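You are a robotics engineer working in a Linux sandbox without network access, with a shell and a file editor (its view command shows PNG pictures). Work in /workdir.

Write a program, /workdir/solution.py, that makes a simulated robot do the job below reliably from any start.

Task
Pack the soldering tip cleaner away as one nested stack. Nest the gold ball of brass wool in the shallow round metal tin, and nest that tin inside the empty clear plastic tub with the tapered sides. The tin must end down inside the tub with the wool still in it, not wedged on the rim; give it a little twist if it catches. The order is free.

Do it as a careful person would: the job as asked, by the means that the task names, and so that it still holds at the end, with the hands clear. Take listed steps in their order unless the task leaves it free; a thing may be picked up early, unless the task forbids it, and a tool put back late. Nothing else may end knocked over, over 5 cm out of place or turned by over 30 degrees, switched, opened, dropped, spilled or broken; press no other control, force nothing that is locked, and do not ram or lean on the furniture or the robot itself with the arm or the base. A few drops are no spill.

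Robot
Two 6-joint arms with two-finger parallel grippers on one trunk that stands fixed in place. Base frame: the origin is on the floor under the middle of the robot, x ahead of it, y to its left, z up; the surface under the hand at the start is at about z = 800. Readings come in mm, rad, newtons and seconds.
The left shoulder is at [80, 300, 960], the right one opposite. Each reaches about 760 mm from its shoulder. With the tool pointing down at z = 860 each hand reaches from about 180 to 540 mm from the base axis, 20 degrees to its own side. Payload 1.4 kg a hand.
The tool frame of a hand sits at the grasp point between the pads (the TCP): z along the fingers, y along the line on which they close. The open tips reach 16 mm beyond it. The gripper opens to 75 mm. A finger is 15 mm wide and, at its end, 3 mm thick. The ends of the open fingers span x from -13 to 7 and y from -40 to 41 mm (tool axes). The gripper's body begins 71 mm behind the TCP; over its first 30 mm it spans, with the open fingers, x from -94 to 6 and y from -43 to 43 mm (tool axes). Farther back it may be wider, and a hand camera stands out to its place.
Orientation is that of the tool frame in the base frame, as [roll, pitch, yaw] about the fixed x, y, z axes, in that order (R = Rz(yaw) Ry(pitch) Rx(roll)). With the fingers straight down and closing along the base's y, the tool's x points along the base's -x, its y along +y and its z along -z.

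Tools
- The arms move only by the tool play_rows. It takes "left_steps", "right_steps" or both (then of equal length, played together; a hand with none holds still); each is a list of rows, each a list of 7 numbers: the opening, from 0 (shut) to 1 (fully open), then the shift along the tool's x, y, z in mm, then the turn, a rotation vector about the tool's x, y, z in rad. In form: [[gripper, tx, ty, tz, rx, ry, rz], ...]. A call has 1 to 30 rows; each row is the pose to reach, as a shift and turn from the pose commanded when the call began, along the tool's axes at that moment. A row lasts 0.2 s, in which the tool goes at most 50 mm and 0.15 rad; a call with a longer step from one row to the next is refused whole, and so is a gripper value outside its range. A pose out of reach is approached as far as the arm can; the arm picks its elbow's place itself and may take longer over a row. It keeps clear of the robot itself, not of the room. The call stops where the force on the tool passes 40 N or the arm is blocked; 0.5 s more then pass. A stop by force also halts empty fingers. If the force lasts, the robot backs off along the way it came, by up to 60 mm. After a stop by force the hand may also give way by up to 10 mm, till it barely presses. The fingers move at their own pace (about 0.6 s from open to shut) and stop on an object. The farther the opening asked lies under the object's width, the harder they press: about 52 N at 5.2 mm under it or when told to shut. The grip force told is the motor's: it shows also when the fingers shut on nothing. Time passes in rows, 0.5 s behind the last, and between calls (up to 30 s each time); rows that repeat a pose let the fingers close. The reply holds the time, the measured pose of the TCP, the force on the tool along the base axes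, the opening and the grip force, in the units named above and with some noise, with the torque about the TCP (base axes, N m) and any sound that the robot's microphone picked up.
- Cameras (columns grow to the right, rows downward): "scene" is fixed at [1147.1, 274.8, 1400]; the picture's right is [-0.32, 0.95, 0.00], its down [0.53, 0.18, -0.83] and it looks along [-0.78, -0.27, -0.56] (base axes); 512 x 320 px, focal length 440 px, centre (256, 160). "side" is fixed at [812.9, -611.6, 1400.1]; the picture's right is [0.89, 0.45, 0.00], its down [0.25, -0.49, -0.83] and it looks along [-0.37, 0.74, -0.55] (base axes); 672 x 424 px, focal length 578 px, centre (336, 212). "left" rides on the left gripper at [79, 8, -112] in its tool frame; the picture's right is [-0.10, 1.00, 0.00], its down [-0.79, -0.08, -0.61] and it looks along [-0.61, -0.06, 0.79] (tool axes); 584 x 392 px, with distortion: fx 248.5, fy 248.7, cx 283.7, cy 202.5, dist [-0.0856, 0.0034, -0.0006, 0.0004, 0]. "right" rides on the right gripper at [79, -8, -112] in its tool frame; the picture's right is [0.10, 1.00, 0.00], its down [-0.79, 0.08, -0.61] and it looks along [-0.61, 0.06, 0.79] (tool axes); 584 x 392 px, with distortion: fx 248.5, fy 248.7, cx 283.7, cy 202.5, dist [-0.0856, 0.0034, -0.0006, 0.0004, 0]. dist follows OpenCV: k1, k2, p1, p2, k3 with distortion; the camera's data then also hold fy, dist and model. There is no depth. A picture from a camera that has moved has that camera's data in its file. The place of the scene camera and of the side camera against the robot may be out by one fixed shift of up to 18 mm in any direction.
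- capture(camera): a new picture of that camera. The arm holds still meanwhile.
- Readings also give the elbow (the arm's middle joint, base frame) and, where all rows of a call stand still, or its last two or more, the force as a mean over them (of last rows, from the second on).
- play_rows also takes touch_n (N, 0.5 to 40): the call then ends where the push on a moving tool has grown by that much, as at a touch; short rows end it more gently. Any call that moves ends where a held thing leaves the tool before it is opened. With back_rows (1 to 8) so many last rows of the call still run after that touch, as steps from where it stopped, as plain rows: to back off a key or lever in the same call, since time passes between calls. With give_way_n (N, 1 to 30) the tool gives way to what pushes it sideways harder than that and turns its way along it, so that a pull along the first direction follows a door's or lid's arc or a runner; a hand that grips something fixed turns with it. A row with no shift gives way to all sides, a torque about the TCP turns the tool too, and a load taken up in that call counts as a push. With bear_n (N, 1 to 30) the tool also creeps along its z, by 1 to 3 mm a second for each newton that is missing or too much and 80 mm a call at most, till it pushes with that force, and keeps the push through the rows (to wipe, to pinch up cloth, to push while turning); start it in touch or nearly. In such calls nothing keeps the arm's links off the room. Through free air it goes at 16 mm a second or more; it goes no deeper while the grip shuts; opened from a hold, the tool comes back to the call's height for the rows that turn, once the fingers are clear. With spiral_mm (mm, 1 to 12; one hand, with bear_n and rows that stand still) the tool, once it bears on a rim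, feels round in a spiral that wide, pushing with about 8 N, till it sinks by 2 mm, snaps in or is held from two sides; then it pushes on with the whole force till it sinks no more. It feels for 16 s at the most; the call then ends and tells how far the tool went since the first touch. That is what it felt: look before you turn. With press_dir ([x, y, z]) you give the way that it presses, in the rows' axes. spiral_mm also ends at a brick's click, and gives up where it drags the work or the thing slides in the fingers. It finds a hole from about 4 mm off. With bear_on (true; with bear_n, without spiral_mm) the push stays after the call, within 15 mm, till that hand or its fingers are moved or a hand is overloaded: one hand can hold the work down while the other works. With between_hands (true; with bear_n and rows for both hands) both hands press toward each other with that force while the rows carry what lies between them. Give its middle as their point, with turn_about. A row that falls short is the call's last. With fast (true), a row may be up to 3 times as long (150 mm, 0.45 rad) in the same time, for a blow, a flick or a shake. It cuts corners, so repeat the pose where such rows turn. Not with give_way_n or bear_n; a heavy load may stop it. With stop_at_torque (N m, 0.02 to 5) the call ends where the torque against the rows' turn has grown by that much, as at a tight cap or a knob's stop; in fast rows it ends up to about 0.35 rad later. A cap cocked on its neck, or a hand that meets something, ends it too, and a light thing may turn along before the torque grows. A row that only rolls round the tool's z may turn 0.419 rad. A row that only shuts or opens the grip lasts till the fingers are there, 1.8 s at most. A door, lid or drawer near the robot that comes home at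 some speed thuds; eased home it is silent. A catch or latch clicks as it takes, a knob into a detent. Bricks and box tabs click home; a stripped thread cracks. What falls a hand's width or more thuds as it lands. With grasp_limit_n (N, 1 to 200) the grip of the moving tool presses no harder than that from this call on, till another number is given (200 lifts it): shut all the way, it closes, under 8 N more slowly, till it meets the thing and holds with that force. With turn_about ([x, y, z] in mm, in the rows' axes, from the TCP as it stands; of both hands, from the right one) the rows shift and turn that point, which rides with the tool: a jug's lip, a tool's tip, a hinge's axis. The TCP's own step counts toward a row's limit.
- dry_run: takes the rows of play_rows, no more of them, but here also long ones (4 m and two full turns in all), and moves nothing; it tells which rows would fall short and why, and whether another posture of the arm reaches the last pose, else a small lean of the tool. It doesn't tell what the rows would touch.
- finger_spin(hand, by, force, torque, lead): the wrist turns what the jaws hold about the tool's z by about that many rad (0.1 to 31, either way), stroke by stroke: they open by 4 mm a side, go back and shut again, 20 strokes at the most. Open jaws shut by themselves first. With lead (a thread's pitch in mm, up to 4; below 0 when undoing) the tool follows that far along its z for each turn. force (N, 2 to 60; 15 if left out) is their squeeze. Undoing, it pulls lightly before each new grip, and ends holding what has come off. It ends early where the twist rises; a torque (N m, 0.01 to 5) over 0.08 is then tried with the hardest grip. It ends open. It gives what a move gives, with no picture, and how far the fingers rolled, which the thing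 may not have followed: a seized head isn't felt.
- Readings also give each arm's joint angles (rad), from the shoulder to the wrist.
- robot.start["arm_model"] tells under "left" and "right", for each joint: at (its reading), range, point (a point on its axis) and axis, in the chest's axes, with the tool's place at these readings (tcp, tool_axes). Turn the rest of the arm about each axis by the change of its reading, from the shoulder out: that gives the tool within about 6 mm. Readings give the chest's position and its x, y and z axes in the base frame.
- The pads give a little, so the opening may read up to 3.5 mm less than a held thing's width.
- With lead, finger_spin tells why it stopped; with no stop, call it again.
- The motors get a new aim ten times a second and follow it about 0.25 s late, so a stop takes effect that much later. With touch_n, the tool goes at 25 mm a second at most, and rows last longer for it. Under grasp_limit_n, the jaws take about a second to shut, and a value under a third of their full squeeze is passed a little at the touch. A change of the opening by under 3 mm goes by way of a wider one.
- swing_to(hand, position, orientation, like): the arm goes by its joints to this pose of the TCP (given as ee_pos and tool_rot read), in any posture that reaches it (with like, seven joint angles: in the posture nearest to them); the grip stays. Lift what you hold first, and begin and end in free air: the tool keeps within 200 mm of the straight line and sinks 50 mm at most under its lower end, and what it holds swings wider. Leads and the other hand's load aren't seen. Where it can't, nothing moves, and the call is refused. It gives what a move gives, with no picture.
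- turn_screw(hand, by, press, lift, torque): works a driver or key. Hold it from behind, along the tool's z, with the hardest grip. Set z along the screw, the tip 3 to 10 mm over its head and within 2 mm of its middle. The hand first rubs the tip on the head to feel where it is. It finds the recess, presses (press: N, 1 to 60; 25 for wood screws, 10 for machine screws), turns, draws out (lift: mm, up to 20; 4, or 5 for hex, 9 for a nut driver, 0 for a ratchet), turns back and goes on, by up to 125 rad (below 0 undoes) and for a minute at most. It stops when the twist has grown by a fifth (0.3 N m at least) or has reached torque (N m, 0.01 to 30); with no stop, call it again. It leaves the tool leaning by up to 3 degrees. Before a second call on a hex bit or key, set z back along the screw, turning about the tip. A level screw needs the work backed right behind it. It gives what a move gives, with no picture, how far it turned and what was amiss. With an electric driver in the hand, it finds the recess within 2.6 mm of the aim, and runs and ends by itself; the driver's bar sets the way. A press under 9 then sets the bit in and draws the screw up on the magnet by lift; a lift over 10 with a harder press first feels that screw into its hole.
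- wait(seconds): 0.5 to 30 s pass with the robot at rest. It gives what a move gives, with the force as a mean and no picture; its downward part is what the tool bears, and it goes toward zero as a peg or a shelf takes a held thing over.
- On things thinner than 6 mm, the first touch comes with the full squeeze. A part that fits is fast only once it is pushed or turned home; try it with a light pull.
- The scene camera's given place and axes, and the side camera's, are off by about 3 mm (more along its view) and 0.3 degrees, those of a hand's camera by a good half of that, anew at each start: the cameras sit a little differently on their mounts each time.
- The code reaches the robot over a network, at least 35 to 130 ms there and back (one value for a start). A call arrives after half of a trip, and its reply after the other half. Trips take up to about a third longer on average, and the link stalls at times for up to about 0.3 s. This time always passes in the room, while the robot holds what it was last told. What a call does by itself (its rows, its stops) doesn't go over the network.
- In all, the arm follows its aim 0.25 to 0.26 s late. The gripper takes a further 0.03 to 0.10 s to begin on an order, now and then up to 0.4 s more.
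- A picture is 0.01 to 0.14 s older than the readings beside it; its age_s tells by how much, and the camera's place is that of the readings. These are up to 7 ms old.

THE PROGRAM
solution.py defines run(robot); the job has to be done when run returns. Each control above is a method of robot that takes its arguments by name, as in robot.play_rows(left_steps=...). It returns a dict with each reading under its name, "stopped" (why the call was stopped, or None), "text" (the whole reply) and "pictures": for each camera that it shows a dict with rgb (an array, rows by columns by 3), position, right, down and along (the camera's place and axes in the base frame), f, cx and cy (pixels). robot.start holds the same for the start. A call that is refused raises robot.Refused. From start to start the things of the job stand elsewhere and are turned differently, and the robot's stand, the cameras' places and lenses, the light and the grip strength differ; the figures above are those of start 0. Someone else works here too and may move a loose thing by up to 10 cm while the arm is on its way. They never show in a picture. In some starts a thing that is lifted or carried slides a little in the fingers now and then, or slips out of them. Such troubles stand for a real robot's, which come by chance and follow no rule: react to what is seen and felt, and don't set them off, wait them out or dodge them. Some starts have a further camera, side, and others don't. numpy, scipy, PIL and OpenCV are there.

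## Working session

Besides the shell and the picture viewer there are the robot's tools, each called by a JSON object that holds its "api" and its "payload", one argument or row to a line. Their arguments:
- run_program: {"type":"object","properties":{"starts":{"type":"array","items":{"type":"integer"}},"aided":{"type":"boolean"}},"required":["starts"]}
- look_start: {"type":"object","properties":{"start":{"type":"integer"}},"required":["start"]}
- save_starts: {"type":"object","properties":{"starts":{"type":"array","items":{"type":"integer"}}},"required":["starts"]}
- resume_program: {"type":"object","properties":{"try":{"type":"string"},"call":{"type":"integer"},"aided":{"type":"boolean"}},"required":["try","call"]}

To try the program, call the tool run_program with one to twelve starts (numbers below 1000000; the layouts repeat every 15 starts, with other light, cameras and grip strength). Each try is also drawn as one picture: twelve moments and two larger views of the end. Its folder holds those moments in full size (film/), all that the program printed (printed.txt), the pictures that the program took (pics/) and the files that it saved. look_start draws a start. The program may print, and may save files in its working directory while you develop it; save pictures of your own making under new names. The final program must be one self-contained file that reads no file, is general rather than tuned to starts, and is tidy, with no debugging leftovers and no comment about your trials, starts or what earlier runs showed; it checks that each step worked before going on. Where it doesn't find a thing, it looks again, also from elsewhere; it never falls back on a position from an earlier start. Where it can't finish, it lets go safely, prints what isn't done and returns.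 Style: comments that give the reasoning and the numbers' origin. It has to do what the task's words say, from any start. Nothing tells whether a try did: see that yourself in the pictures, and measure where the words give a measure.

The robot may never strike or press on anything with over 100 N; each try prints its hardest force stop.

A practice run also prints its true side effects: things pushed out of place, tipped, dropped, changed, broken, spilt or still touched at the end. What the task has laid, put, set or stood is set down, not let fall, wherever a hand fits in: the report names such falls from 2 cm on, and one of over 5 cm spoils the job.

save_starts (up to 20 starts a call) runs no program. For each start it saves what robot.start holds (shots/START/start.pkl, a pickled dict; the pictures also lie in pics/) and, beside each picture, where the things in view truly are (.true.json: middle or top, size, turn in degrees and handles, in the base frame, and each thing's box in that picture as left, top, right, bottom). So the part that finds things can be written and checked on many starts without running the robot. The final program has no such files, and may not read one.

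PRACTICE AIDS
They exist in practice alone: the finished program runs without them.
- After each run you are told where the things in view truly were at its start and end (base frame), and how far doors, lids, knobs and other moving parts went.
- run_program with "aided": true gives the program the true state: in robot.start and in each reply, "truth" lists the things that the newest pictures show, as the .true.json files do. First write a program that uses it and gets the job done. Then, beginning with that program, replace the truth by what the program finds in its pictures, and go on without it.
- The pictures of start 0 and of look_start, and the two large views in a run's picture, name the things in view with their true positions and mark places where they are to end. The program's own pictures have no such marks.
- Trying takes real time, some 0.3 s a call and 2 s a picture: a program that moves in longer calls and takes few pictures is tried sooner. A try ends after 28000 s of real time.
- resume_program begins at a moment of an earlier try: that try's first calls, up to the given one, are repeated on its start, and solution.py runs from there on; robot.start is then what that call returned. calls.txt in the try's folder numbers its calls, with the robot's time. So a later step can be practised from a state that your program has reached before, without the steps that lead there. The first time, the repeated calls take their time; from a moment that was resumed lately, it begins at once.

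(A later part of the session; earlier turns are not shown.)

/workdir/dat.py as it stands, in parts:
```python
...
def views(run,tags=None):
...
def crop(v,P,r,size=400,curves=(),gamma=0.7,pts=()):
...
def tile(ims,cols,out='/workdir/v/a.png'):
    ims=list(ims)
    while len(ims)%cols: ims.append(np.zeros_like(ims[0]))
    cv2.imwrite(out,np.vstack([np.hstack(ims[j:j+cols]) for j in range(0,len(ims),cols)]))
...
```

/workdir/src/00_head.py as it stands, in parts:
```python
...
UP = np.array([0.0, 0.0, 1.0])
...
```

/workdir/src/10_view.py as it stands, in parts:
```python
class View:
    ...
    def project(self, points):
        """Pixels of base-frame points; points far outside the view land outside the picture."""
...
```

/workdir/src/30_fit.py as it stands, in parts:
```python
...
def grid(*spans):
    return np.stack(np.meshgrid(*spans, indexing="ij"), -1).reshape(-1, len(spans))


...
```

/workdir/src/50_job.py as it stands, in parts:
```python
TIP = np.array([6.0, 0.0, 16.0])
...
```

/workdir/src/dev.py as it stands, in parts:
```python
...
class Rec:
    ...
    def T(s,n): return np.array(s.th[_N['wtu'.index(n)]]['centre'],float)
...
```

```bash
cd /workdir && cat src/dev.py steps.py dat.py; cat runs/017_start3/notes.txt | head -80; python3 steps.py 017_start1 34 70
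```

```text
import pickle, sys as _sys
class Rec:
    """dev only: records calls, readings and truth"""
    def __init__(s, robot):
        s.r=robot; s.start=robot.start; s.Refused=robot.Refused; s.log=[]; s.th={}; s.lines=[]; s.note('start',{},robot.start)
    def note(s,name,kw,r):
        t=r.get('truth') or []
        if isinstance(t,dict): t=t['things']
        for x in t: s.th[x['name']]=x
        if name=='start': r={k:v for k,v in r.items() if k!='pictures'}
        s.log.append(dict(name=name,kw=kw,tag=_where(),reply={k:v for k,v in r.items() if k!='truth'},truth={k:dict(v) for k,v in s.th.items() if k in _N}))
    def __getattr__(s,name):
        def f(**kw):
            r=getattr(s.r,name)(**kw); s.note(name,kw,r); return r
        return f
    def T(s,n): return np.array(s.th[_N['wtu'.index(n)]]['centre'],float)
    def ts(s): return ' '.join(f"{n[-3:]}{'%d,%d,%d'%tuple(s.th[n]['centre'])}/{s.th[n]['tilt']}" for n in _N if n in s.th)
    def say(s,*a): s.lines.append(' '.join(str(x) for x in (len(s.log)-1,*a)))
    def save(s):
        pickle.dump(s.log,open('log.pkl','wb')); open('notes.txt','w').write('\n'.join(s.lines)+'\n')
_N=('brass wool','tip cleaner tin','plastic tub')
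def _where():
    f=_sys._getframe(1)
    while f:
        if f.f_code.co_name in('survey','locate','pick','aim','lower_into','release','set_down','recover','park','work','unwedge','settle'): return f.f_code.co_name
        f=f.f_back
    return ''
KEY={WOOL:'w',TIN:'t',FULL_TIN:'t',TUB:'u'}; NM={WOOL:'wool',TIN:'tin',FULL_TIN:'full',TUB:'tub'}
def _err(sh,f):
    k=KEY[sh]
    return (f-R.T(k)-{'w':-13,'t':-12.4,'u':-23.6}[k]*UP).round(1) if _N['wtu'.index(k)] in R.th else f.round()
def _wrap(o,name,after):
    g=o[name] if isinstance(o,dict) else getattr(o,name)
    def f(*a,**k):
        r=g(*a,**k); after(r,*a,**k); return r
    o.__setitem__(name,f) if isinstance(o,dict) else setattr(o,name,f)
def _looked(v,s):
    v.entry=R.log[-1]; v.entry.update(view=dict(place=v.place.copy(),axes=v.axes.copy()),tcp=s.tcp,tool=s.axes,width=s.width,error=s.mount.error)
def _cal(r,m,views):
    R.say('mount',np.degrees(m.error).round(1))
    for v in views:
        tool=v.axes@v.seat[1].T; v.entry.update(view=dict(place=v.place.copy(),axes=v.axes.copy()),tool=tool,tcp=v.place-tool@v.seat[0])
def _seat(s):
    d=s.arm.tcp+s.arm.axes@TIP-s.foot; return 'tips up %.1f fwd %.1f lat %.1f w %.1f'%(d[2],d@unit(s.arm.axes[:,2]*FLAT),d@s.arm.axes[:,1],s.arm.width)
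_wrap(Arm,'look',_looked); _wrap(Mount,'calibrate',_cal)
_wrap(globals(),'fit',lambda r,v,sh,*a,**k:R.say('   fit',_where(),NM[sh],_err(sh,r[0]),np.degrees(r[1][:2]).round(1),round(r[2],2),round(float(likeness(v,sh,r[0][None],1.0)[0]),2)))
_wrap(globals(),'search',lambda r,vs,sh,*a:R.say('  search',len(vs),NM[sh],round(r[0],2),_err(sh,r[1])))
_wrap(globals(),'wool_seated',lambda r,*a:R.say('seated',r,R.ts()))
_wrap(Job,'pick',lambda r,s,sh,yaw,tilt:R.say('PICKED',NM[sh],s.arm.side,'tilt',round(np.degrees(tilt)),'skew %.1f'%(yaw-s.arm.azimuth(s.arm.tcp)),_seat(s.load),R.ts()))
_wrap(Job,'aim',lambda r,s,*a:R.say('aimed',_seat(s.load),R.ts()))
_wrap(Load,'sink',lambda r,s,foot,within:R.say('sunk',r,(s.foot-foot).round(1),R.ts()))
_wrap(Job,'release',lambda r,s:R.say('RELEASED',R.ts()))
_wrap(Job,'set_down',lambda r,s,*a:R.say('SET DOWN',R.ts()))
def _trouble(s,*a): Exception.__init__(s,*a); R.say('TROUBLE',_where(),a[0][:90],R.ts()); print('T:',a[0][:70])
Trouble.__init__=_trouble
_run=run
def run(robot):
    global R
    R=Rec(robot)
    try: _run(R)
    finally: R.say('END',R.ts()); R.save()
import pickle,sys,numpy as np
from scipy.spatial.transform import Rotation
np.set_printoptions(linewidth=200,suppress=True,precision=1,floatmode='fixed')
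L=pickle.load(open('runs/'+sys.argv[1]+'/log.pkl','rb')); lo,hi=int(sys.argv[2]),int(sys.argv[3]); prev=L[0]['reply']
for i,e in enumerate(L):
    if e['name']!='play_rows': continue
    r=e['reply']; s='left' if 'left_steps' in e['kw'] else 'right'; rows=e['kw'][s+'_steps']
    if lo<=i<=hi:
        p0,p1=np.array(prev[s+'_ee_pos']),np.array(r[s+'_ee_pos']); A=Rotation.from_euler('xyz',prev[s+'_tool_rot']).as_matrix()
        h=(p0-[80,300 if s=='left' else -300,0])*[1,1,0]; h/=np.linalg.norm(h); B=np.array([h,np.cross([0,0,1],h),[0,0,1]])
        T=e['truth']
        print(i,e['tag'][:12],len(rows),'cmd',B@A@rows[-1][1:4],'got',B@(p1-p0),'z %.1f'%p1[2],'F',B@r[s+'_force'],'w',r[s+'_gripper_width'],*([np.array(T[n]['centre'],int)%100 for n in ('brass wool','tip cleaner tin','plastic tub')] if len(sys.argv)>4 else []))
    prev=r
import pickle,sys,glob,numpy as np,time,os
np.set_printoptions(linewidth=200,suppress=True,precision=1)
exec(''.join(open(f).read() for f in sorted(glob.glob('/workdir/src/[0-9]*.py'))))
FULL={'w':'brass wool','t':'tip cleaner tin','u':'plastic tub'}
def views(run,tags=None):
    L=pickle.load(open(run+'/log.pkl','rb')); out=[]
    for i,e in enumerate(L):
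        if e['name']=='capture' and 'view' in e and (tags is None or e['tag'] in tags):
            h=e['kw']['camera']; v=View(e['reply']['pictures'][h]); v.place,v.axes=e['view']['place'],e['view']['axes']
            v.tag,v.tcp,v.tool,v.side,v.width,v.i,v.run=e['tag'],e['tcp'],e['tool'],h,e['width'],i,run
            v.T={k:np.array(e['truth'][n]['centre'],float) for k,n in FULL.items() if n in e['truth']}
            v.tilt={k:e['truth'][n]['tilt'] for k,n in FULL.items() if n in e['truth']}
            v.hide_fingers(v.tcp,v.tool,v.width); out.append(v)
    return out
def crop(v,P,r,size=400,curves=(),gamma=0.7,pts=()):
    c=v.project(P); d=(P-v.place)@v.axes[:,2]; h=r*v.focal[0]/d; s=size/(2*h)
    M=np.array([[-s,0,size/2+s*c[0]],[0,-s,size/2+s*c[1]]])
    im=cv2.warpAffine((255*(v.rgb[:,:,::-1]/255.)**gamma).astype(np.uint8),M,(size,size),flags=cv2.INTER_CUBIC)
    for cu,col in curves:
        for u in v.project(cu)@M[:,:2].T+M[:,2]:
            if np.abs(u).max()<5000: cv2.circle(im,(int(round(u[0])),int(round(u[1]))),1,col,-1)
    for cu,col in pts:
        for u in cu@M[:,:2].T+M[:,2]:
            if np.abs(u).max()<5000: cv2.circle(im,(int(round(u[0])),int(round(u[1]))),1,col,-1)
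    cv2.putText(im,v.run.split('_')[-1][5:]+' '+v.tag,(3,14),0,0.5,(0,255,255),1)
    return im
def tile(ims,cols,out='/workdir/v/a.png'):
    ims=list(ims)
    while len(ims)%cols: ims.append(np.zeros_like(ims[0]))
    cv2.imwrite(out,np.vstack([np.hstack(ims[j:j+cols]) for j in range(0,len(ims),cols)]))
SH={'w':WOOL,'t':TIN,'u':TUB}
def foot(v,k): return v.T[k]+{'w':-13,'t':-12.4,'u':-23.6}[k]*UP
def show(v,k,f,a,r=None,size=380):
    sh=SH[k]; p,w,i=outline(v,sh,f[None],a[None],3)
    p=p.reshape(-1,2); ok=sample(v.free,p[None])[0,:,0]>.9
    return crop(v,f+a*sh.height/2,r or sh.radius*1.45,size,pts=[(p[ok],(0,255,0)),(p[~ok],(0,0,255))])
9 mount [2.7 0.  0.8]
9   search 4 wool 0.28 [ 6.5 -9.5  3. ]
9   search 4 tin 0.3 [ 7.5 -7.5  3.4]
9   search 4 full 0.11 [ 10.  125.    3.4]
9   search 4 tub 0.19 [ 7.  -4.5  2.6]
20 mount [-1.5 -1.5 -1.5]
22    fit locate tin [ 7.8 -3.8  2.8] [-0.8  0.5] 0.36 1.0
24    fit locate wool [ 5.6 -0.5  3. ] [0.1 0.8] 0.3 0.97
27    fit pick wool [ 8.1 -0.9  0.3] [-0.4  0.5] 0.29 0.94
29    fit pick wool [ 6.7 -0.9  1.5] [-0.3  0.1] 0.3 0.98
35    fit pick wool [ 5.2 -1.8  2.1] [-0.5  0.9] 0.32 0.98
42    fit pick wool [ 5.5 -3.2  1.6] [-0.2  0.6] 0.32 0.87
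44    fit pick wool [ 4.4 -2.8  1.6] [0.6 1.1] 0.33 0.88
44 PICKED wool left tilt 47 skew 0.0 tips up 15.0 fwd 4.0 lat 1.5 w 49.5 ool627,76,813/0 tin620,-50,812/0 tub608,-173,824/0
49    fit aim wool [ 3.4 -4.2  3. ] [-1.7  1.7] 0.49 0.87
49    fit aim tin [ 2.3 -3.   3.6] [-0.9  0.4] 0.39 1.0
51    fit aim wool [ 5.4 -5.8  3.5] [0.6 0.3] 0.22 0.93
51    fit aim tin [ 4.7 -4.5  4.7] [-0.1  0.5] 0.28 1.0
52    fit aim wool [ 6.7 -6.3  3.6] [0.1 0.7] 0.23 0.9
52    fit aim tin [ 5.2 -4.9  4.5] [-0.4  0.3] 0.29 1.0
52 aimed tips up 15.4 fwd 3.4 lat 1.9 w 49.5 ool613,-44,838/2 tin620,-50,812/0 tub608,-173,824/0
55 sunk True [ -1.9   0.6 -16.9] ool618,-48,828/2 tin619,-49,813/0 tub608,-173,824/0
55 sunk True [-1.9  0.6  0.4] ool618,-48,828/2 tin619,-49,813/0 tub608,-173,824/0
61 RELEASED ool618,-49,817/0 tin619,-49,812/0 tub608,-173,824/0
63    fit locate full [ 5.2 -0.9  5.5] [-0.7 -0.6] 0.36 0.73
63 seated True ool618,-49,817/0 tin619,-49,812/0 tub608,-173,824/0
67    fit locate tub [ 1.3 -5.3  6.7] [-0.3  1. ] 0.27 0.96
69    fit locate full [ 3.5 -4.8  5.5] [-0.9 -0.1] 0.38 1.0
72    fit pick full [ 4.1 -5.4  6.2] [-0.8 -0.5] 0.46 1.0
74    fit pick full [ 3. -3.  6.] [-0.7 -0.2] 0.45 0.98
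80    fit pick full [ 3.3 -2.4  5.4] [-1.4  0.1] 0.43 0.98
88    fit pick full [ 3.3 -2.8  5.4] [-1.5 -0.1] 0.41 1.0
90    fit pick full [ 4.  -2.6  3.8] [-0.9  0.3] 0.38 1.0
90 PICKED full right tilt 33 skew -0.0 tips up 11.7 fwd 0.2 lat 2.2 w 58.5 ool620,-51,817/0 tin620,-51,813/0 tub608,-173,824/0
91 TROUBLE aim the right arm was stopped: stopped in row 9 (right hand): the held thing left the tool; th ool619,-51,817/0 tin619,-51,812/0 tub608,-173,824/0
100 mount [ 2.3 -0.   0.4]
100   search 4 wool 0.19 [ 3.5 -6.5 -1. ]
100   search 4 tin 0.14 [-114.   138.5    3.4]
100   search 4 full 0.2 [11.  -4.   3.4]
100   search 4 tub 0.18 [9.5 0.5 2.6]
102    fit locate full [ 2.8 -4.2  5.3] [-0.9  0. ] 0.39 0.99
102 seated True ool619,-51,817/0 tin619,-51,812/0 tub608,-173,824/0
104    fit locate tub [ 0.5 -6.2  6.4] [-0.1  0.7] 0.27 0.95
106    fit locate full [ 3.1 -4.2  5.2] [-1.1 -0.4] 0.38 1.0
109    fit pick full [ 3.6 -5.4  5.8] [-0.6 -0.6] 0.46 1.0
111    fit pick full [ 3.1 -4.7  5.9] [-1.  -0.1] 0.45 0.97
115    fit pick full [ 3.4 -3.6  6. ] [-1.2 -0.2] 0.45 0.98
121    fit pick full [ 3.7 -4.1  5.7] [-1.2 -0. ] 0.41 1.0
123    fit pick full [ 4.4 -3.   3.6] [-0.5 -0.2] 0.4 1.0
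123 PICKED full right tilt 33 skew -0.0 tips up 9.6 fwd -1.5 lat 1.6 w 58.5 ool620,-53,817/0 tin620,-53,813/0 tub608,-173,824/0
126    fit aim full [ 2.  -5.2  4.6] [-1.3  0.4] 0.36 1.0
126    fit aim tub [ 2.1 -6.1  5.9] [0.1 0.7] 0.29 0.99
126 aimed tips up 9.4 fwd -1.9 lat 2.0 w 58.5 ool604,-178,884/0 tin605,-178,879/0 tub608,-173,824/0
132 sunk True [ 1.7 -1.1 -0.1] ool612,-175,873/1 tin612,-175,868/1 tub608,-173,824/0
142 sunk True [-3.1 -1.6 -0.2] ool608,-176,837/2 tin608,-176,833/2 tub608,-173,824/0
148 RELEASED ool607,-176,821/0 tin607,-176,816/0 tub607,-174,824/0
150    fit locate tub [-0.5 -7.1  6.3] [-0.   0.8] 0.29 0.58
150   search 1 tub 0.15 [ 0.6 -5.1  5.9]
150    fit locate tub [-0.6 -7.1  6.4] [-0.   0.8] 0.29 0.59
152    fit locate tub [-4.2 -3.8  5.1] [0.  0.8] 0.25 0.65
152   search 1 tub 0.15 [-6.9 -0.1  5.9]
152    fit locate tub [-4.1 -3.8  5. ] [0.1 0.8] 0.25 0.65
154    fit locate tub [ 3.  -6.   6.3] [-0.4  0.8] 0.3 0.64
154    fit work full [ 2.8 -6.3  6.3] [-1.2  0.8] 0.22 0.89
154 seated True ool607,-176,821/0 tin607,-176,816/0 tub607,-174,824/0
157 END ool607,-176,821/0 tin607,-176,816/0 tub607,-174,824/0
35 aim 7 cmd [ 0.4 -0.0 52.0] got [-1.4  0.0 37.6] z 863.8 F [ 3.8  0.0 -0.9] w 49.0
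36 aim 2 cmd [ 0.0 -0.0  3.2] got [-2.2  0.1 -1.0] z 862.8 F [-1.9 -0.9 -2.4] w 49.0
37 aim 2 cmd [ 0.0 -0.0  4.2] got [1.3 0.1 6.1] z 868.9 F [ 5.7 -0.8 -0.1] w 49.0
38 aim 10 cmd [ -1.5 101.4 -24.8] got [ 0.1 99.9 -8.8] z 860.1 F [-7.1 -0.8 -0.2] w 49.0
40 lower_into 2 cmd [4.9 1.8 1.4] got [ 5.6  0.4 -2.1] z 858.0 F [-0.9 -0.5  1.2] w 49.0
41 lower_into 2 cmd [0.1 3.0 0.0] got [-0.1  4.8 -2.2] z 855.8 F [ 9.4 -1.1  0.6] w 49.0
42 lower_into 2 cmd [-0.3 -3.5 -4.2] got [-0.5 -1.5 -2.9] z 852.9 F [5.0 0.5 0.5] w 49.0
43 lower_into 2 cmd [ 0.0  0.0 -3.0] got [ 0.6 -0.5  0.0] z 852.9 F [ 2.5 -0.6  1.7] w 49.0
44 lower_into 2 cmd [-0.3  2.8 -3.0] got [ 0.4  2.0 -0.5] z 852.4 F [ 1.8 -0.4  0.5] w 49.0
45 lower_into 2 cmd [-0.7 -3.4 -2.8] got [ 0.6 -1.1 -0.3] z 852.1 F [-1.9  0.0  1.8] w 49.0
46 lower_into 2 cmd [-1.2  0.1 -2.7] got [ 0.7  0.2 -0.2] z 851.9 F [-4.0  0.1  0.0] w 49.0
47 lower_into 2 cmd [-1.9 -0.0 -2.6] got [ 0.4 -0.9 -0.2] z 851.7 F [ 2.4 -0.7  2.4] w 49.0
48 lower_into 2 cmd [-2.1  3.1 -2.5] got [0.0 2.1 0.1] z 851.8 F [-2.4 -0.4  2.4] w 49.0
49 lower_into 2 cmd [-2.2 -2.8 -2.6] got [-0.9 -1.4 -0.2] z 851.6 F [-5.4  0.1  1.8] w 49.0
50 lower_into 2 cmd [-1.4  0.2 -2.5] got [ 0.1 -0.1  0.0] z 851.6 F [-0.2 -0.3  2.1] w 49.0
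51 lower_into 2 cmd [-1.4  0.3 -2.5] got [-0.3  0.1 -0.1] z 851.5 F [-5.0  1.4  2.3] w 49.0
52 lower_into 2 cmd [-1.2  0.2 -2.4] got [-0.0  0.4 -0.1] z 851.4 F [2.2 0.4 3.4] w 49.0
53 lower_into 2 cmd [-1.1 -0.1 -2.4] got [0.4 0.1 0.3] z 851.7 F [6.0 0.1 3.9] w 49.0
54 lower_into 2 cmd [-1.5 -0.2 -2.5] got [-0.4 -0.2 -0.6] z 851.1 F [4.2 0.6 4.7] w 49.0
55 lower_into 2 cmd [-1.2 -0.0 -2.3] got [ 0.1  0.4 -0.2] z 850.9 F [-3.4 -0.3  3.6] w 49.0
56 lower_into 2 cmd [-1.3 -0.3 -2.2] got [-0.2 -0.8  0.1] z 851.0 F [-2.5  0.7  4.2] w 49.0
57 lower_into 2 cmd [12.5 -0.3  5.2] got [ 5.4 -0.1 -0.2] z 850.8 F [-0.7 -0.2  3.4] w 49.0
58 lower_into 2 cmd [ 0.1  0.0 -2.2] got [ 0.1  0.3 -0.2] z 850.6 F [ 0.8 -0.1  4.2] w 49.0
59 lower_into 2 cmd [ 0.1  0.0 -2.1] got [ 0.4 -0.3  0.2] z 850.8 F [ 5.6 -0.5  5.2] w 49.0
60 lower_into 2 cmd [ 0.1  0.0 -2.2] got [-0.2  0.7 -0.4] z 850.4 F [-0.8 -0.3  5.3] w 49.0
61 release 3 cmd [0.0 0.0 0.0] got [ -2.4  -0.6 -11.8] z 838.6 F [-1.6 -0.6  3.0] w 53.0
62 release 2 cmd [ 7.4 -0.3 41.9] got [-3.6  0.3  2.1] z 840.7 F [-7.4  0.7 -2.7] w 52.7
63 release 2 cmd [-0.1 -0.0  4.9] got [-0.3 -0.7  8.8] z 849.5 F [ 1.5 -0.1 -1.3] w 52.7
64 release 3 cmd [0.0 0.0 0.0] got [ 0.9 -0.0  4.7] z 854.2 F [ 1.9  0.3 -1.5] w 52.4
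65 release 3 cmd [0.0 0.0 0.0] got [ 0.3 -0.2 -1.0] z 853.2 F [ 0.6  1.1 -2.1] w 52.4
66 release 6 cmd [-0.3 -0.1 33.2] got [-0.2 -1.4 28.7] z 881.9 F [12.6  0.1 -1.1] w 52.4
67 release 2 cmd [-0.0 -0.0  4.4] got [-0.2  1.1  6.8] z 888.7 F [ 4.6  0.0 -1.3] w 52.4
68 release 3 cmd [0.0 0.0 0.0] got [-0.5 -0.0 -1.7] z 887.0 F [ 2.1 -0.5  0.1] w 75.1
69 locate 4 cmd [-84.0   0.5  41.1] got [-83.6   1.2  42.8] z 929.8 F [ 0.8 -0.2 -0.9] w 75.1
```

```bash
cd /workdir && cat > t12.py <<'E'
from dat import *
ims=[]
for run,idx in (('runs/017_start1',(34,39)),('runs/017_start3',(44,49,51,52))):
    for v in views(run):
        if v.i in idx:
            ims.append(crop(v,v.tcp+v.tool@[0,0,14]-UP*8,50,size=400))
tile(ims,3)
E
python3 t12.py
```

```text
(no output)
```

View /workdir/v/a.png

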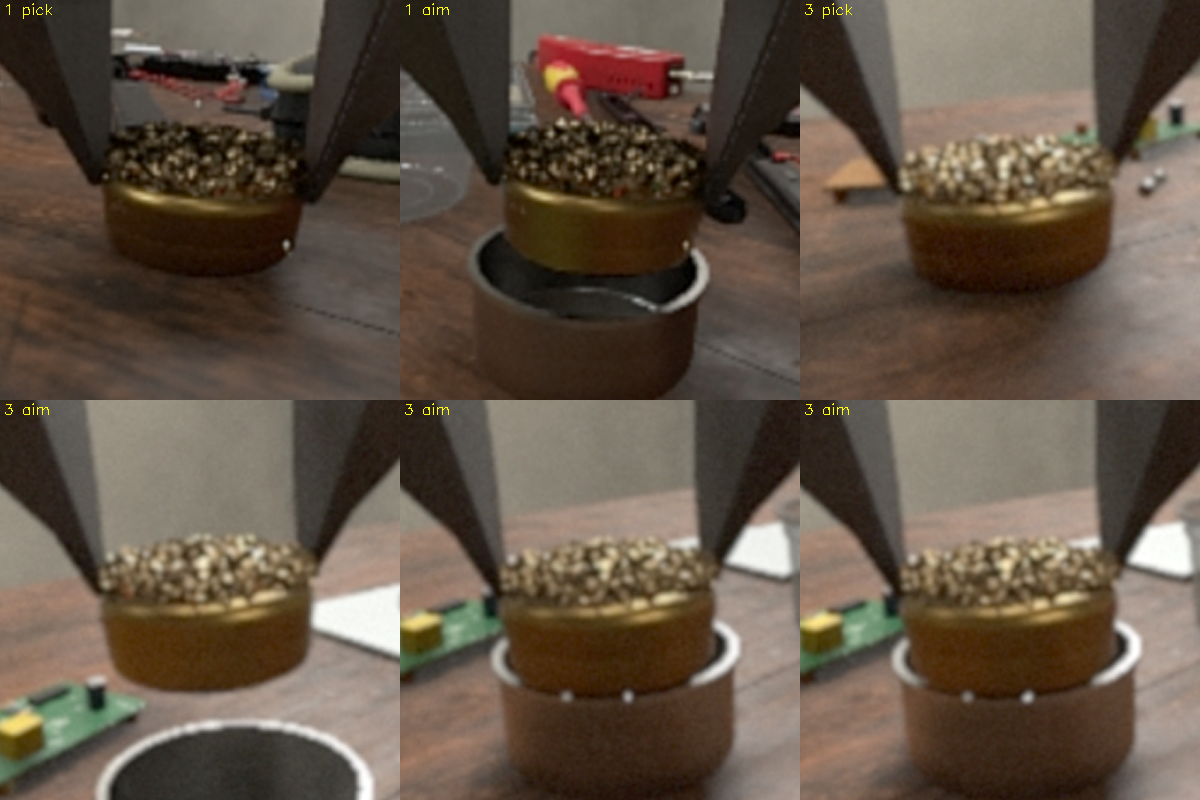

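```bash
cd /workdir && ls runs | tr '\n' ' '; cat > t13.py <<'E'
from dat import *
def grey(v): return cv2.GaussianBlur(np.log(v.rgb.astype(np.float32).mean(2)+10),(0,0),0.7)
for run in sorted(glob.glob('runs/01*')):
    if not os.path.exists(run+'/log.pkl'): continue
    try: V=views(run)
    except Exception as e: print(run,e); continue
    ref=None
    for v in V:
        if not 46<v.width<61 or 'w' not in v.T: ref=None; continue
        rel=v.tool.T@(v.T['w']-v.tcp)
        if ref is None:
            c=v.T['w']+UP*(3+9)
            c=v.tcp+v.tool@TIP; c[2]=v.T['w'][2]+3+(10 if v.width<53 else 10)
            p=np.round(v.project(c)).astype(int); ref=(grey(v)[p[1]-10:p[1]+11,p[0]-28:p[0]+29],p,rel,v.width); continue
        if abs(v.width-ref[3])>3: ref=None; continue
        t,p=ref[:2]; g=grey(v)[p[1]-10-25:p[1]+11+25,p[0]-28-12:p[0]+29+12]
        m=cv2.matchTemplate(g,t,cv2.TM_CCOEFF_NORMED); _,s,_,loc=cv2.minMaxLoc(m)
        print(run[5:],v.i,v.tag,'w',v.width,'ncc %.2f'%s,np.array(loc)-[12,25],'true',v.tool@(rel-ref[2]),v.tilt['w'])
E
python3 t13.py
```

```text
002_start0 003_start0 004_start0 005_start0 006_start12 007_start0 007_start21 007_start37 008_start13 009_start13 010_start1 010_start3 010_start5 011_start1 011_start3 011_start6 012_start1 013_start1 013_start2 013_start3 013_start5 014_start3 014_start5 015_start5 016_start5 017_start1 017_start3 010_start1 39 w lift w 49.0 ncc 0.19 [  1 -21] true [-0.2 -0.  -0.1] 3
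010_start1 43 w carry 0 w 49.0 ncc 0.19 [-6 19] true [ 2.1 -1.1  0. ] 3
010_start1 45 w carry 1 w 49.0 ncc 0.18 [0 0] true [ 1.8 -0.5 -0.4] 3
010_start1 48 w carry 2 w 49.0 ncc 0.19 [  1 -21] true [ 1.7  0.1 -0.4] 3
010_start1 52 w down 2 w 49.0 ncc 0.23 [0 0] true [ 0.7  1.4 -0.6] 3
010_start1 55 w low w 49.0 ncc 0.24 [0 0] true [0.6 1.6 0.7] 3
010_start3 43 w lift w 49.1 ncc 0.93 [0 0] true [ 0.1 -1.3 -0.3] 5
010_start3 45 w carry 0 w 49.1 ncc 0.88 [0 0] true [-0.6  0.7 -0.9] 5
010_start3 48 w carry 1 w 49.1 ncc 0.84 [0 0] true [-0.8 -0.6 -1. ] 4
010_start3 49 w carry 2 w 49.1 ncc 0.84 [0 0] true [-0.8 -0.6 -1. ] 4
010_start3 53 w down 2 w 49.1 ncc 0.85 [0 0] true [-1.8 -2.4 -0.8] 5
010_start3 57 w down 5 w 49.1 ncc 0.84 [0 0] true [-0.5 -0.8  0.2] 5
010_start3 58 w low w 49.1 ncc 0.84 [0 0] true [-0.5 -0.8  0.2] 5
010_start5 39 w lift w 49.0 ncc 0.31 [-12 -16] true [ 0.6 -0.2 -0. ] 1
011_start1 40 w lift w 50.0 ncc 0.29 [ 7 10] true [-0.3  0.5 -0.8] 1
011_start1 45 w carry 0 w 50.0 ncc 0.31 [10 19] true [ 2.2 -0.6 -0.2] 0
011_start1 50 w carry 1 w 50.0 ncc 0.37 [ 0 -1] true [ 1.   0.1 -0.7] 0
011_start1 53 w carry 2 w 50.0 ncc 0.35 [ 0 -1] true [ 2.  -0.1 -0. ] 1
011_start1 57 w down 2 w 50.0 ncc 0.31 [  1 -20] true [ 1.8 -0.7 -0.4] 0
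011_start1 59 w low w 50.0 ncc 0.30 [  1 -20] true [ 2.1 -0.1 -0.2] 1
011_start3 46 w lift w 49.9 ncc 0.97 [0 0] true [-0.1  1.2 -0.4] 0
011_start3 50 w carry 0 w 49.9 ncc 0.84 [0 0] true [-0.9 -0.6 -0.5] 0
011_start3 56 w carry 1 w 49.9 ncc 0.84 [0 0] true [-1.2  0.7 -1. ] 0
011_start3 62 w carry 2 w 49.9 ncc 0.84 [0 0] true [-1.   0.7 -1. ] 0
011_start3 66 w down 2 w 49.9 ncc 0.83 [0 0] true [-0.9  0.7 -0.8] 0
011_start3 69 w low w 49.9 ncc 0.81 [0 0] true [-0.8 -0.2 -0.2] 0
011_start6 42 w lift w 49.0 ncc 0.89 [ 0 -1] true [-0.1 -0.3 -0.6] 1
011_start6 45 w carry 0 w 49.0 ncc 0.85 [ 0 -1] true [ 0.9  0.5 -0.1] 0
011_start6 49 w carry 1 w 49.0 ncc 0.83 [ 0 -1] true [ 1.7 -0.3 -0.6] 0
011_start6 51 w carry 2 w 49.0 ncc 0.84 [ 0 -1] true [ 1.3 -0.7 -0.6] 0
011_start6 55 w down 2 w 49.0 ncc 0.84 [ 0 -1] true [ 1.2 -0.3 -0.2] 0
011_start6 57 w low w 49.0 ncc 0.85 [ 0 -1] true [ 1.5  0.2 -0.1] 1
011_start6 98 t lift w 59.0 ncc 0.87 [0 0] true [-0.2 -1.2 -0.7] 40
011_start6 103 t carry 0 w 59.0 ncc 0.89 [ 0 -1] true [0.2 0.8 1.3] 38
011_start6 109 t carry 1 w 59.0 ncc 0.88 [ 0 -1] true [0.5 0.2 1.7] 39
011_start6 112 t carry 2 w 59.0 ncc 0.87 [ 0 -1] true [ 0.7 -0.9  2.1] 39
011_start6 116 t down 2 w 59.0 ncc 0.87 [ 0 -1] true [ 0.4 -1.6  1.5] 39
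011_start6 120 t down 5 w 59.0 ncc 0.87 [ 0 -1] true [ 0.3 -0.2  2.6] 39
013_start1 38 wool carry 0 w 49.0 ncc 0.54 [-2 -9] true [ 1.7 -1.5 -0.8] 1
013_start1 40 wool carry 1 w 49.0 ncc 0.46 [-2 -8] true [ 1.7 -0.5 -0.4] 1
013_start1 55 wool low w 49.0 ncc 0.48 [  0 -10] true [ 2.5 -0.8  0.3] 1
013_start1 101 tin carry 0 w 58.8 ncc 0.46 [ 0 -1] true [-0.5 -1.3 -0.4] 1
013_start1 104 tin carry 1 w 58.8 ncc 0.40 [ 1 -9] true [-0.6 -0.1  0.6] 1
013_start1 125 tin low w 58.8 ncc 0.30 [ 12 -25] true [0.6 1.6 2.6] 3
013_start2 38 wool carry 0 w 49.0 ncc 0.90 [0 0] true [ 0.2 -2.4 -0.6] 0
013_start2 40 wool carry 1 w 49.0 ncc 0.63 [0 0] true [-0.2 -1.6 -1. ] 0
013_start2 51 wool low w 49.0 ncc 0.58 [0 0] true [-0.5 -0.6 -0.5] 2
013_start3 45 wool carry 0 w 49.9 ncc 0.92 [0 0] true [ 0.2  0.5 -0.7] 1
013_start3 47 wool carry 1 w 49.9 ncc 0.80 [0 0] true [-0.8 -0.5 -1.4] 2
013_start3 52 wool low w 49.9 ncc 0.77 [0 0] true [-1.4 -1.5 -2.1] 2
013_start3 54 wool carry 2 w 49.9 ncc 0.77 [0 0] true [-1.8 -2.2 -3.6] 3
013_start3 68 wool low w 49.9 ncc 0.68 [0 0] true [-2.3 -3.6 -0.8] 1
013_start3 132 tin carry 0 w 57.3 ncc 0.94 [0 0] true [ 0.1 -0.5 -1.1] 1
013_start3 135 tin carry 1 w 56.9 ncc 0.79 [ 0 -7] true [ 1.3 -0.8 -5.5] 2
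013_start3 153 tin low w 56.9 ncc 0.80 [ 0 -7] true [ 1.9 -1.2 -3.5] 1
013_start5 41 wool carry 0 w 49.0 ncc 0.70 [-12   1] true [ 0.8 -0.2 -1. ] 2
013_start5 43 wool carry 1 w 49.0 ncc 0.73 [-12 -11] true [ 0.5  1.2 -1.7] 2
013_start5 56 wool low w 49.0 ncc 0.71 [-12 -11] true [-0.1  1.9 -0.5] 1
013_start5 191 tin carry 0 w 57.0 ncc 0.44 [ 7 15] true [-0.5 -3.  -5.7] 4
013_start5 192 trouble w 57.0 ncc 0.43 [ 7 16] true [-0.5 -3.  -5.7] 4
013_start5 219 tin carry 0 w 57.2 ncc 0.45 [ 8 -6] true [ 0.9  0.4 -0.9] 1
013_start5 220 trouble w 57.2 ncc 0.45 [ 8 -6] true [ 0.9  0.4 -0.9] 1
014_start3 27 lift w 58.5 ncc 0.58 [ -8 -10] true [ 4.8  0.4 -8.6] 0
014_start3 46 lift w 58.5 ncc 0.44 [ -5 -19] true [  2.9   1.1 -12. ] 0
014_start3 66 lift w 58.9 ncc 0.60 [ -2 -23] true [  1.4   0.2 -10.7] 0
014_start3 88 lift w 58.9 ncc 0.79 [-11  -6] true [ 4.7  0.6 -6.3] 0
014_start3 113 lift w 58.9 ncc 0.85 [ -2 -20] true [ 2.5  0.9 -8.1] 0
014_start3 138 lift w 58.5 ncc 0.57 [ -3 -22] true [ 1.6  0.4 -9.7] 0
014_start3 157 lift w 57.3 ncc 0.67 [ -5 -23] true [  2.3   0.3 -11.1] 0
014_start3 178 lift w 57.7 ncc 0.67 [-11 -25] true [  0.2  -0.  -14.2] 0
014_start3 213 lift w 57.7 ncc 0.37 [-3 -6] true [  1.5   1.2 -14.4] 0
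014_start3 233 lift w 57.3 ncc 0.86 [ -9 -17] true [  3.3   0.3 -11. ] 0
014_start3 255 lift w 57.3 ncc 0.89 [-12  -8] true [ 5.3  1.4 -5.1] 0
014_start3 284 lift w 57.3 ncc 0.94 [-10  -6] true [ 5.   0.9 -5. ] 0
014_start3 310 lift w 57.3 ncc 0.89 [-12  -9] true [ 5.3  0.8 -5.7] 0
014_start3 332 lift w 57.3 ncc 0.89 [-8 -7] true [ 4.1  1.  -4.2] 0
014_start3 355 lift w 57.7 ncc 0.98 [-2 -4] true [ 4.6  1.2 -2.8] 0
014_start3 379 lift w 57.7 ncc 0.85 [ -4 -19] true [  2.3   0.6 -11. ] 0
014_start3 402 lift w 57.7 ncc 0.72 [  5 -13] true [ 1.7  0.5 -8.1] 0
014_start3 430 lift w 57.7 ncc 0.96 [-1 -1] true [ 3.3  0.6 -5.6] 0
014_start3 454 lift w 57.7 ncc 0.81 [12  4] true [ 2.1  0.9 -8.6] 0
014_start3 474 lift w 57.3 ncc 0.94 [ 11 -14] true [ 4.2 -0.6 -6.8] 0
014_start3 498 lift w 57.7 ncc 0.98 [ 9 -9] true [ 3.4  0.4 -5.8] 0
014_start3 522 lift w 57.7 ncc 0.89 [12 -9] true [ 3.   1.3 -5.3] 0
014_start3 546 lift w 57.7 ncc 0.93 [ 8 -8] true [ 4.2  0.7 -5.6] 0
014_start3 571 lift w 57.7 ncc 0.82 [ 11 -13] true [ 3.3 -0.  -8.2] 0
014_start3 594 lift w 57.3 ncc 0.92 [ 7 -6] true [ 3.7 -0.4 -4.9] 0
014_start3 616 lift w 57.3 ncc 0.96 [ 6 -7] true [ 4.1  0.6 -5.8] 0
014_start3 637 lift w 57.7 ncc 0.86 [11 -6] true [ 8.4  2.2 -3.3] 0
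014_start3 665 lift w 57.7 ncc 0.71 [12 -3] true [ 8.1  2.8 -0.1] 0
014_start3 695 lift w 57.7 ncc 0.74 [-10 -10] true [8.  2.4 0.3] 0
014_start5 43 lift w 57.0 ncc 0.70 [-2 -1] true [ 4.2 -1.9 -3.7] 0
014_start5 66 lift w 57.2 ncc 0.97 [0 0] true [ 3.1 -1.2 -7.7] 0
014_start5 106 lift w 57.5 ncc 0.99 [0 0] true [ 3.1 -1.8 -5.3] 0
014_start5 130 lift w 57.2 ncc 0.98 [0 0] true [ 4.4 -0.8 -5.3] 0
014_start5 162 lift w 57.5 ncc 0.99 [0 0] true [ 2.3 -1.5 -5.1] 0
014_start5 201 lift w 57.5 ncc 0.99 [0 0] true [ 4.4 -1.3 -3.2] 0
014_start5 228 lift w 57.8 ncc 0.98 [0 0] true [ 4.5 -1.6 -4.8] 0
014_start5 252 lift w 57.2 ncc 0.99 [0 0] true [ 5.2 -1.6 -3.8] 0
014_start5 275 lift w 57.0 ncc 0.98 [0 0] true [ 4.  -1.6 -6.7] 0
014_start5 321 lift w 57.5 ncc 0.99 [0 0] true [ 3.5 -2.1 -4.8] 0
014_start5 346 lift w 57.5 ncc 0.99 [0 0] true [ 4.5 -2.2 -2.8] 0
014_start5 388 lift w 57.5 ncc 0.98 [0 0] true [ 3.  -1.7 -5.7] 0
014_start5 413 lift w 57.5 ncc 0.99 [0 0] true [ 4.4 -2.6 -2.7] 0
014_start5 437 lift w 57.8 ncc 0.99 [0 0] true [ 4.3 -1.5 -4.1] 0
014_start5 463 lift w 57.8 ncc 0.98 [1 0] true [ 4.6 -2.1 -1.8] 0
014_start5 485 lift w 57.2 ncc 0.99 [0 0] true [ 4.6 -2.3 -2.6] 0
014_start5 532 lift w 57.5 ncc 0.97 [0 0] true [ 3.  -2.1 -4.3] 0
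014_start5 558 lift w 57.8 ncc 0.96 [0 0] true [ 2.8 -1.5 -6.5] 0
014_start5 581 lift w 57.8 ncc 0.94 [-1  0] true [ 2.5 -1.5 -6.9] 0
014_start5 620 lift w 57.5 ncc 0.98 [0 0] true [ 3.4 -2.  -4.5] 0
014_start5 646 lift w 58.0 ncc 0.96 [0 0] true [ 2.9 -1.2 -5.3] 0
014_start5 672 lift w 57.8 ncc 0.97 [0 0] true [ 3.1 -1.2 -5.2] 0
014_start5 698 lift w 57.8 ncc 0.99 [0 0] true [ 4.2 -1.9 -2.9] 0
017_start1 39 aim w 49.0 ncc 0.66 [0 0] true [-0.3 -0.7 -0.7] 1
017_start3 49 aim w 49.5 ncc 0.85 [0 0] true [ 1.3  0.6 -0.7] 2
017_start3 51 aim w 49.5 ncc 0.77 [0 1] true [-1.4  2.  -2.6] 2
017_start3 52 aim w 49.5 ncc 0.76 [0 1] true [-2.4  2.  -2.6] 2
017_start3 126 aim w 58.5 ncc 0.72 [0 0] true [1.3 1.1 0.3] 0
```

```bash
cd /workdir && cat > t12.py <<'E'
from dat import *
ims=[]
for run in ('runs/010_start1','runs/013_start1','runs/013_start5'):
    n=0
    for v in views(run):
        if 46<v.width<53 and n<4:
            n+=1
            c=v.tcp+v.tool@TIP; c[2]=v.T['w'][2]+13
            p=v.project(c); box=p+grid([-28,28],[-10,10])
            ims.append(crop(v,v.tcp+v.tool@[0,0,14]-UP*8,50,size=300,pts=[(box,(0,255,0))]))
tile(ims,4)
E
python3 t12.py
```

```text
(no output)
```

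View /workdir/v/a.png

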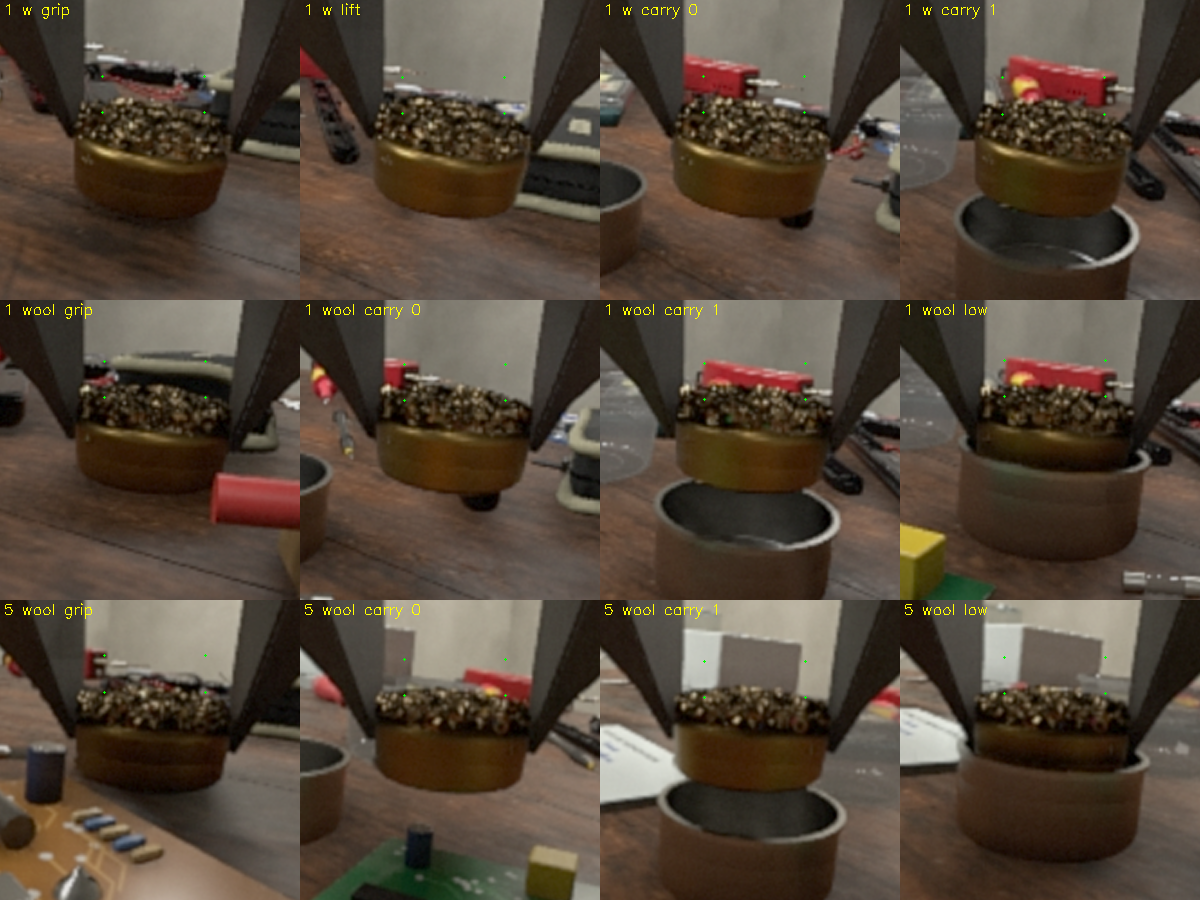

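```bash
cd /workdir && python3 steps.py 017_start3 44 62 x; python3 steps.py 017_start3 90 92 x;  python3 steps.py 017_start3 123 149 x; cat runs/017_start3/calls.txt | sed -n 46,54p | cut -c1-200
```

```text
45 aim 7 cmd [ 0.9  0.2 55.4] got [-3.0 -0.0 38.3] z 866.2 F [ 8.7  0.2 -0.9] w 49.5 [24 77 50] [20 50 12] [ 8 27 24]
46 aim 2 cmd [0.0 0.0 3.4] got [-0.4  0.3 -0.4] z 865.8 F [-0.2 -0.1 -2.2] w 49.5 [23 77 50] [20 50 12] [ 8 27 24]
47 aim 2 cmd [0.0 0.0 3.8] got [-0.2 -0.1  3.9] z 869.7 F [ 0.2 -0.0 -2.3] w 49.5 [23 78 54] [20 50 12] [ 8 27 24]
48 aim 12 cmd [  44.0 -121.3  -24.4] got [  52.8 -119.0    9.8] z 879.5 F [-0.0  0.9  2.2] w 49.5 [30 47 64] [20 50 12] [ 8 27 24]
50 aim 3 cmd [-8.9 -2.5  2.4] got [-14.4  -0.8 -23.9] z 855.6 F [-0.4  0.7 -2.3] w 49.5 [14 56 38] [20 50 12] [ 8 27 24]
53 lower_into 2 cmd [  0.0  -0.5 -16.5] got [ 4.7 -0.2 -1.3] z 854.3 F [3.8 0.2 1.1] w 49.5 [18 53 38] [20 50 12] [ 8 27 24]
54 lower_into 2 cmd [ 2.3 -0.6  0.0] got [ 1.2 -0.8 -2.4] z 851.9 F [-0.7 -0.1  0.0] w 49.5 [19 52 35] [20 50 12] [ 8 27 24]
55 lower_into 2 cmd [1.2 0.1 0.0] got [-1.0 -0.4 -6.9] z 845.0 F [ 6.9  1.3 -2.1] w 49.5 [18 52 28] [19 51 13] [ 8 27 24]
56 release 3 cmd [0.0 0.0 0.0] got [-0.2 -0.6  0.5] z 845.5 F [-5.9 -0.2 -0.5] w 52.3 [18 51 17] [19 51 12] [ 8 27 24]
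57 release 2 cmd [ 2.5  0.1 19.3] got [ 0.2 -0.3  9.1] z 854.6 F [-2.2  0.5 -2.1] w 52.3 [18 51 17] [19 51 12] [ 8 27 24]
58 release 3 cmd [0.0 0.0 0.0] got [-0.0 -0.5  0.3] z 854.9 F [ 1.0 -0.3 -1.8] w 48.4 [18 51 17] [19 51 12] [ 8 27 24]
59 release 3 cmd [0.0 0.0 0.0] got [ 0.2 -0.2  1.6] z 856.5 F [-0.8  0.7 -1.7] w 52.3 [18 51 17] [19 51 12] [ 8 27 24]
60 release 5 cmd [ 0.1  0.1 29.5] got [ 1.1 -0.0 28.5] z 885.0 F [ 4.5 -0.7  0.1] w 52.3 [18 51 17] [19 51 12] [ 8 27 24]
61 release 3 cmd [0.0 0.0 0.0] got [-0.1  1.2 -0.6] z 884.4 F [ 0.2  0.0 -0.3] w 74.9 [18 51 17] [19 51 12] [ 8 27 24]
62 locate 5 cmd [-101.2   -2.5   52.7] got [-98.8  -1.7  58.8] z 943.2 F [4.7 0.5 0.0] w 74.9 [18 51 17] [19 51 12] [ 8 27 24]
91 aim 9 cmd [ 4.1 -0.2 79.5] got [ 3.7 -0.1 66.3] z 899.5 F [-14.7   0.5  -1.6] w 34.7 [19 49 17] [19 49 12] [ 8 27 24]
92 recover 3 cmd [0.0 0.0 0.0] got [ 0.8 -0.0  4.6] z 904.1 F [-7.0  0.4 -1.2] w 74.9 [19 49 17] [19 49 12] [ 8 27 24]
124 aim 9 cmd [ 1.6  0.1 76.9] got [-0.8  0.9 62.6] z 893.5 F [13.0  0.3  0.4] w 58.5 [20 47 79] [20 47 74] [ 8 27 24]
125 aim 12 cmd [ -65.6 -109.5    1.8] got [ -66.1 -108.1    4.1] z 897.6 F [ 5.3 -1.7 -0.9] w 58.5 [ 4 22 84] [ 5 22 79] [ 8 27 24]
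127 lower_into 2 cmd [  0.8   4.1 -18.6] got [ 2.7  1.0 -2.9] z 894.7 F [-3.2 -0.2 -0.4] w 58.5 [ 7 23 82] [ 7 22 77] [ 8 27 24]
128 lower_into 2 cmd [ 2.6  1.4 -3.6] got [-0.3  0.7 -8.4] z 886.3 F [-5.2  0.6 -1.1] w 58.5 [ 7 22 73] [ 7 22 69] [ 8 27 24]
129 lower_into 2 cmd [ 2.8  1.0 -0.0] got [3.0 0.6 0.3] z 886.6 F [-6.3  0.9 -1.3] w 58.5 [10 23 74] [10 23 69] [ 8 27 24]
130 lower_into 2 cmd [ 1.3  0.9 -0.0] got [2.9 0.4 0.6] z 887.2 F [-2.2  0.5 -0.7] w 58.5 [13 24 74] [13 24 70] [ 8 27 24]
131 lower_into 2 cmd [-3.2  0.6 -1.3] got [-2.8  1.3 -1.8] z 885.4 F [-5.8  0.1 -0.7] w 58.5 [10 24 72] [10 24 68] [ 8 27 24]
132 lower_into 2 cmd [ 3.2 -4.2  0.8] got [ 2.3 -2.1  0.1] z 885.5 F [-5.2  0.4 -0.8] w 58.5 [12 25 73] [12 25 68] [ 8 27 24]
133 lower_into 2 cmd [-2.9  2.2 -5.7] got [-1.7  0.6 -4.6] z 880.9 F [-13.5  -0.6  -2.0] w 58.5 [10 25 68] [10 25 64] [ 8 27 24]
134 lower_into 2 cmd [ 1.8  0.8 -4.4] got [ 0.2  1.2 -6.8] z 874.1 F [-6.3  1.0 -1.5] w 58.5 [10 25 61] [10 25 57] [ 8 27 24]
135 lower_into 2 cmd [-0.0 -0.0 -5.0] got [ 2.2  0.0 -2.5] z 871.6 F [-8.4  0.8 -1.8] w 58.5 [12 26 59] [12 26 54] [ 8 27 24]
136 lower_into 2 cmd [-3.9 -4.3 -5.7] got [-3.7 -2.3 -5.5] z 866.1 F [0.8 0.3 0.2] w 58.5 [ 9 24 53] [ 9 24 48] [ 8 27 24]
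137 lower_into 2 cmd [ 1.5  3.4 -5.0] got [ 1.2  2.2 -3.9] z 862.2 F [-4.7  0.6  0.2] w 58.5 [10 25 49] [10 25 45] [ 8 27 24]
138 lower_into 2 cmd [-0.0 -0.0 -4.8] got [-1.0  0.5 -6.2] z 856.0 F [-2.9 -0.5 -0.3] w 58.1 [ 9 25 43] [ 9 24 38] [ 8 27 24]
139 lower_into 2 cmd [ 1.2 -3.0 -2.3] got [ 1.1 -2.0 -2.7] z 853.3 F [-8.0 -0.3 -0.7] w 58.1 [10 25 40] [10 25 36] [ 8 27 24]
140 lower_into 2 cmd [ 0.4  2.6 -2.0] got [ 0.6  1.4 -0.5] z 852.8 F [-5.3 -0.6 -0.3] w 58.1 [10 25 40] [10 25 35] [ 8 27 24]
141 lower_into 2 cmd [-0.0 -0.0 -2.0] got [1.9 0.4 0.4] z 853.2 F [0.0 0.1 0.1] w 58.1 [12 25 40] [12 25 35] [ 8 27 24]
142 lower_into 2 cmd [-6.2 -2.1 -3.4] got [-3.9 -1.4 -2.9] z 850.3 F [0.3 0.2 0.4] w 58.1 [ 8 24 37] [ 8 24 33] [ 8 27 24]
143 release 3 cmd [0.0 0.0 0.0] got [-0.9  0.0 -0.2] z 850.1 F [-6.4  0.4 -0.5] w 61.2 [ 7 24 21] [ 7 24 16] [ 7 26 24]
144 release 2 cmd [ 2.3 -0.0 20.2] got [ 0.1 -0.1  5.6] z 855.7 F [ 3.8  0.3 -1.6] w 61.2 [ 7 24 21] [ 7 24 16] [ 7 26 24]
145 release 3 cmd [0.0 0.0 0.0] got [ 0.1 -0.2 -0.1] z 855.6 F [ 1.4 -0.0 -3.1] w 56.2 [ 7 24 21] [ 7 24 16] [ 7 26 24]
146 release 3 cmd [0.0 0.0 0.0] got [-0.1  0.2  0.6] z 856.2 F [ 4.1  0.2 -1.4] w 61.2 [ 7 24 21] [ 7 24 16] [ 7 26 24]
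147 release 6 cmd [-0.3  0.1 33.9] got [ 2.0  0.5 34.4] z 890.6 F [ 5.5  0.5 -1.6] w 61.2 [ 7 24 21] [ 7 24 16] [ 7 26 24]
148 release 3 cmd [0.0 0.0 0.0] got [-0.1  0.2 -0.5] z 890.1 F [0.6 0.5 0.9] w 74.9 [ 7 24 21] [ 7 24 16] [ 7 26 24]
149 locate 4 cmd [-73.4  -0.9  50.1] got [-72.0  -1.2  56.4] z 946.5 F [5.9 0.8 1.5] w 74.9 [ 7 24 21] [ 7 24 16] [ 7 26 24]
46 61.8 s play_rows
47 62.8 s play_rows
48 65.7 s play_rows
49 65.8 s capture
50 67.9 s play_rows
51 68.0 s capture
52 68.8 s capture
53 70.3 s play_rows
54 71.3 s play_rows
```

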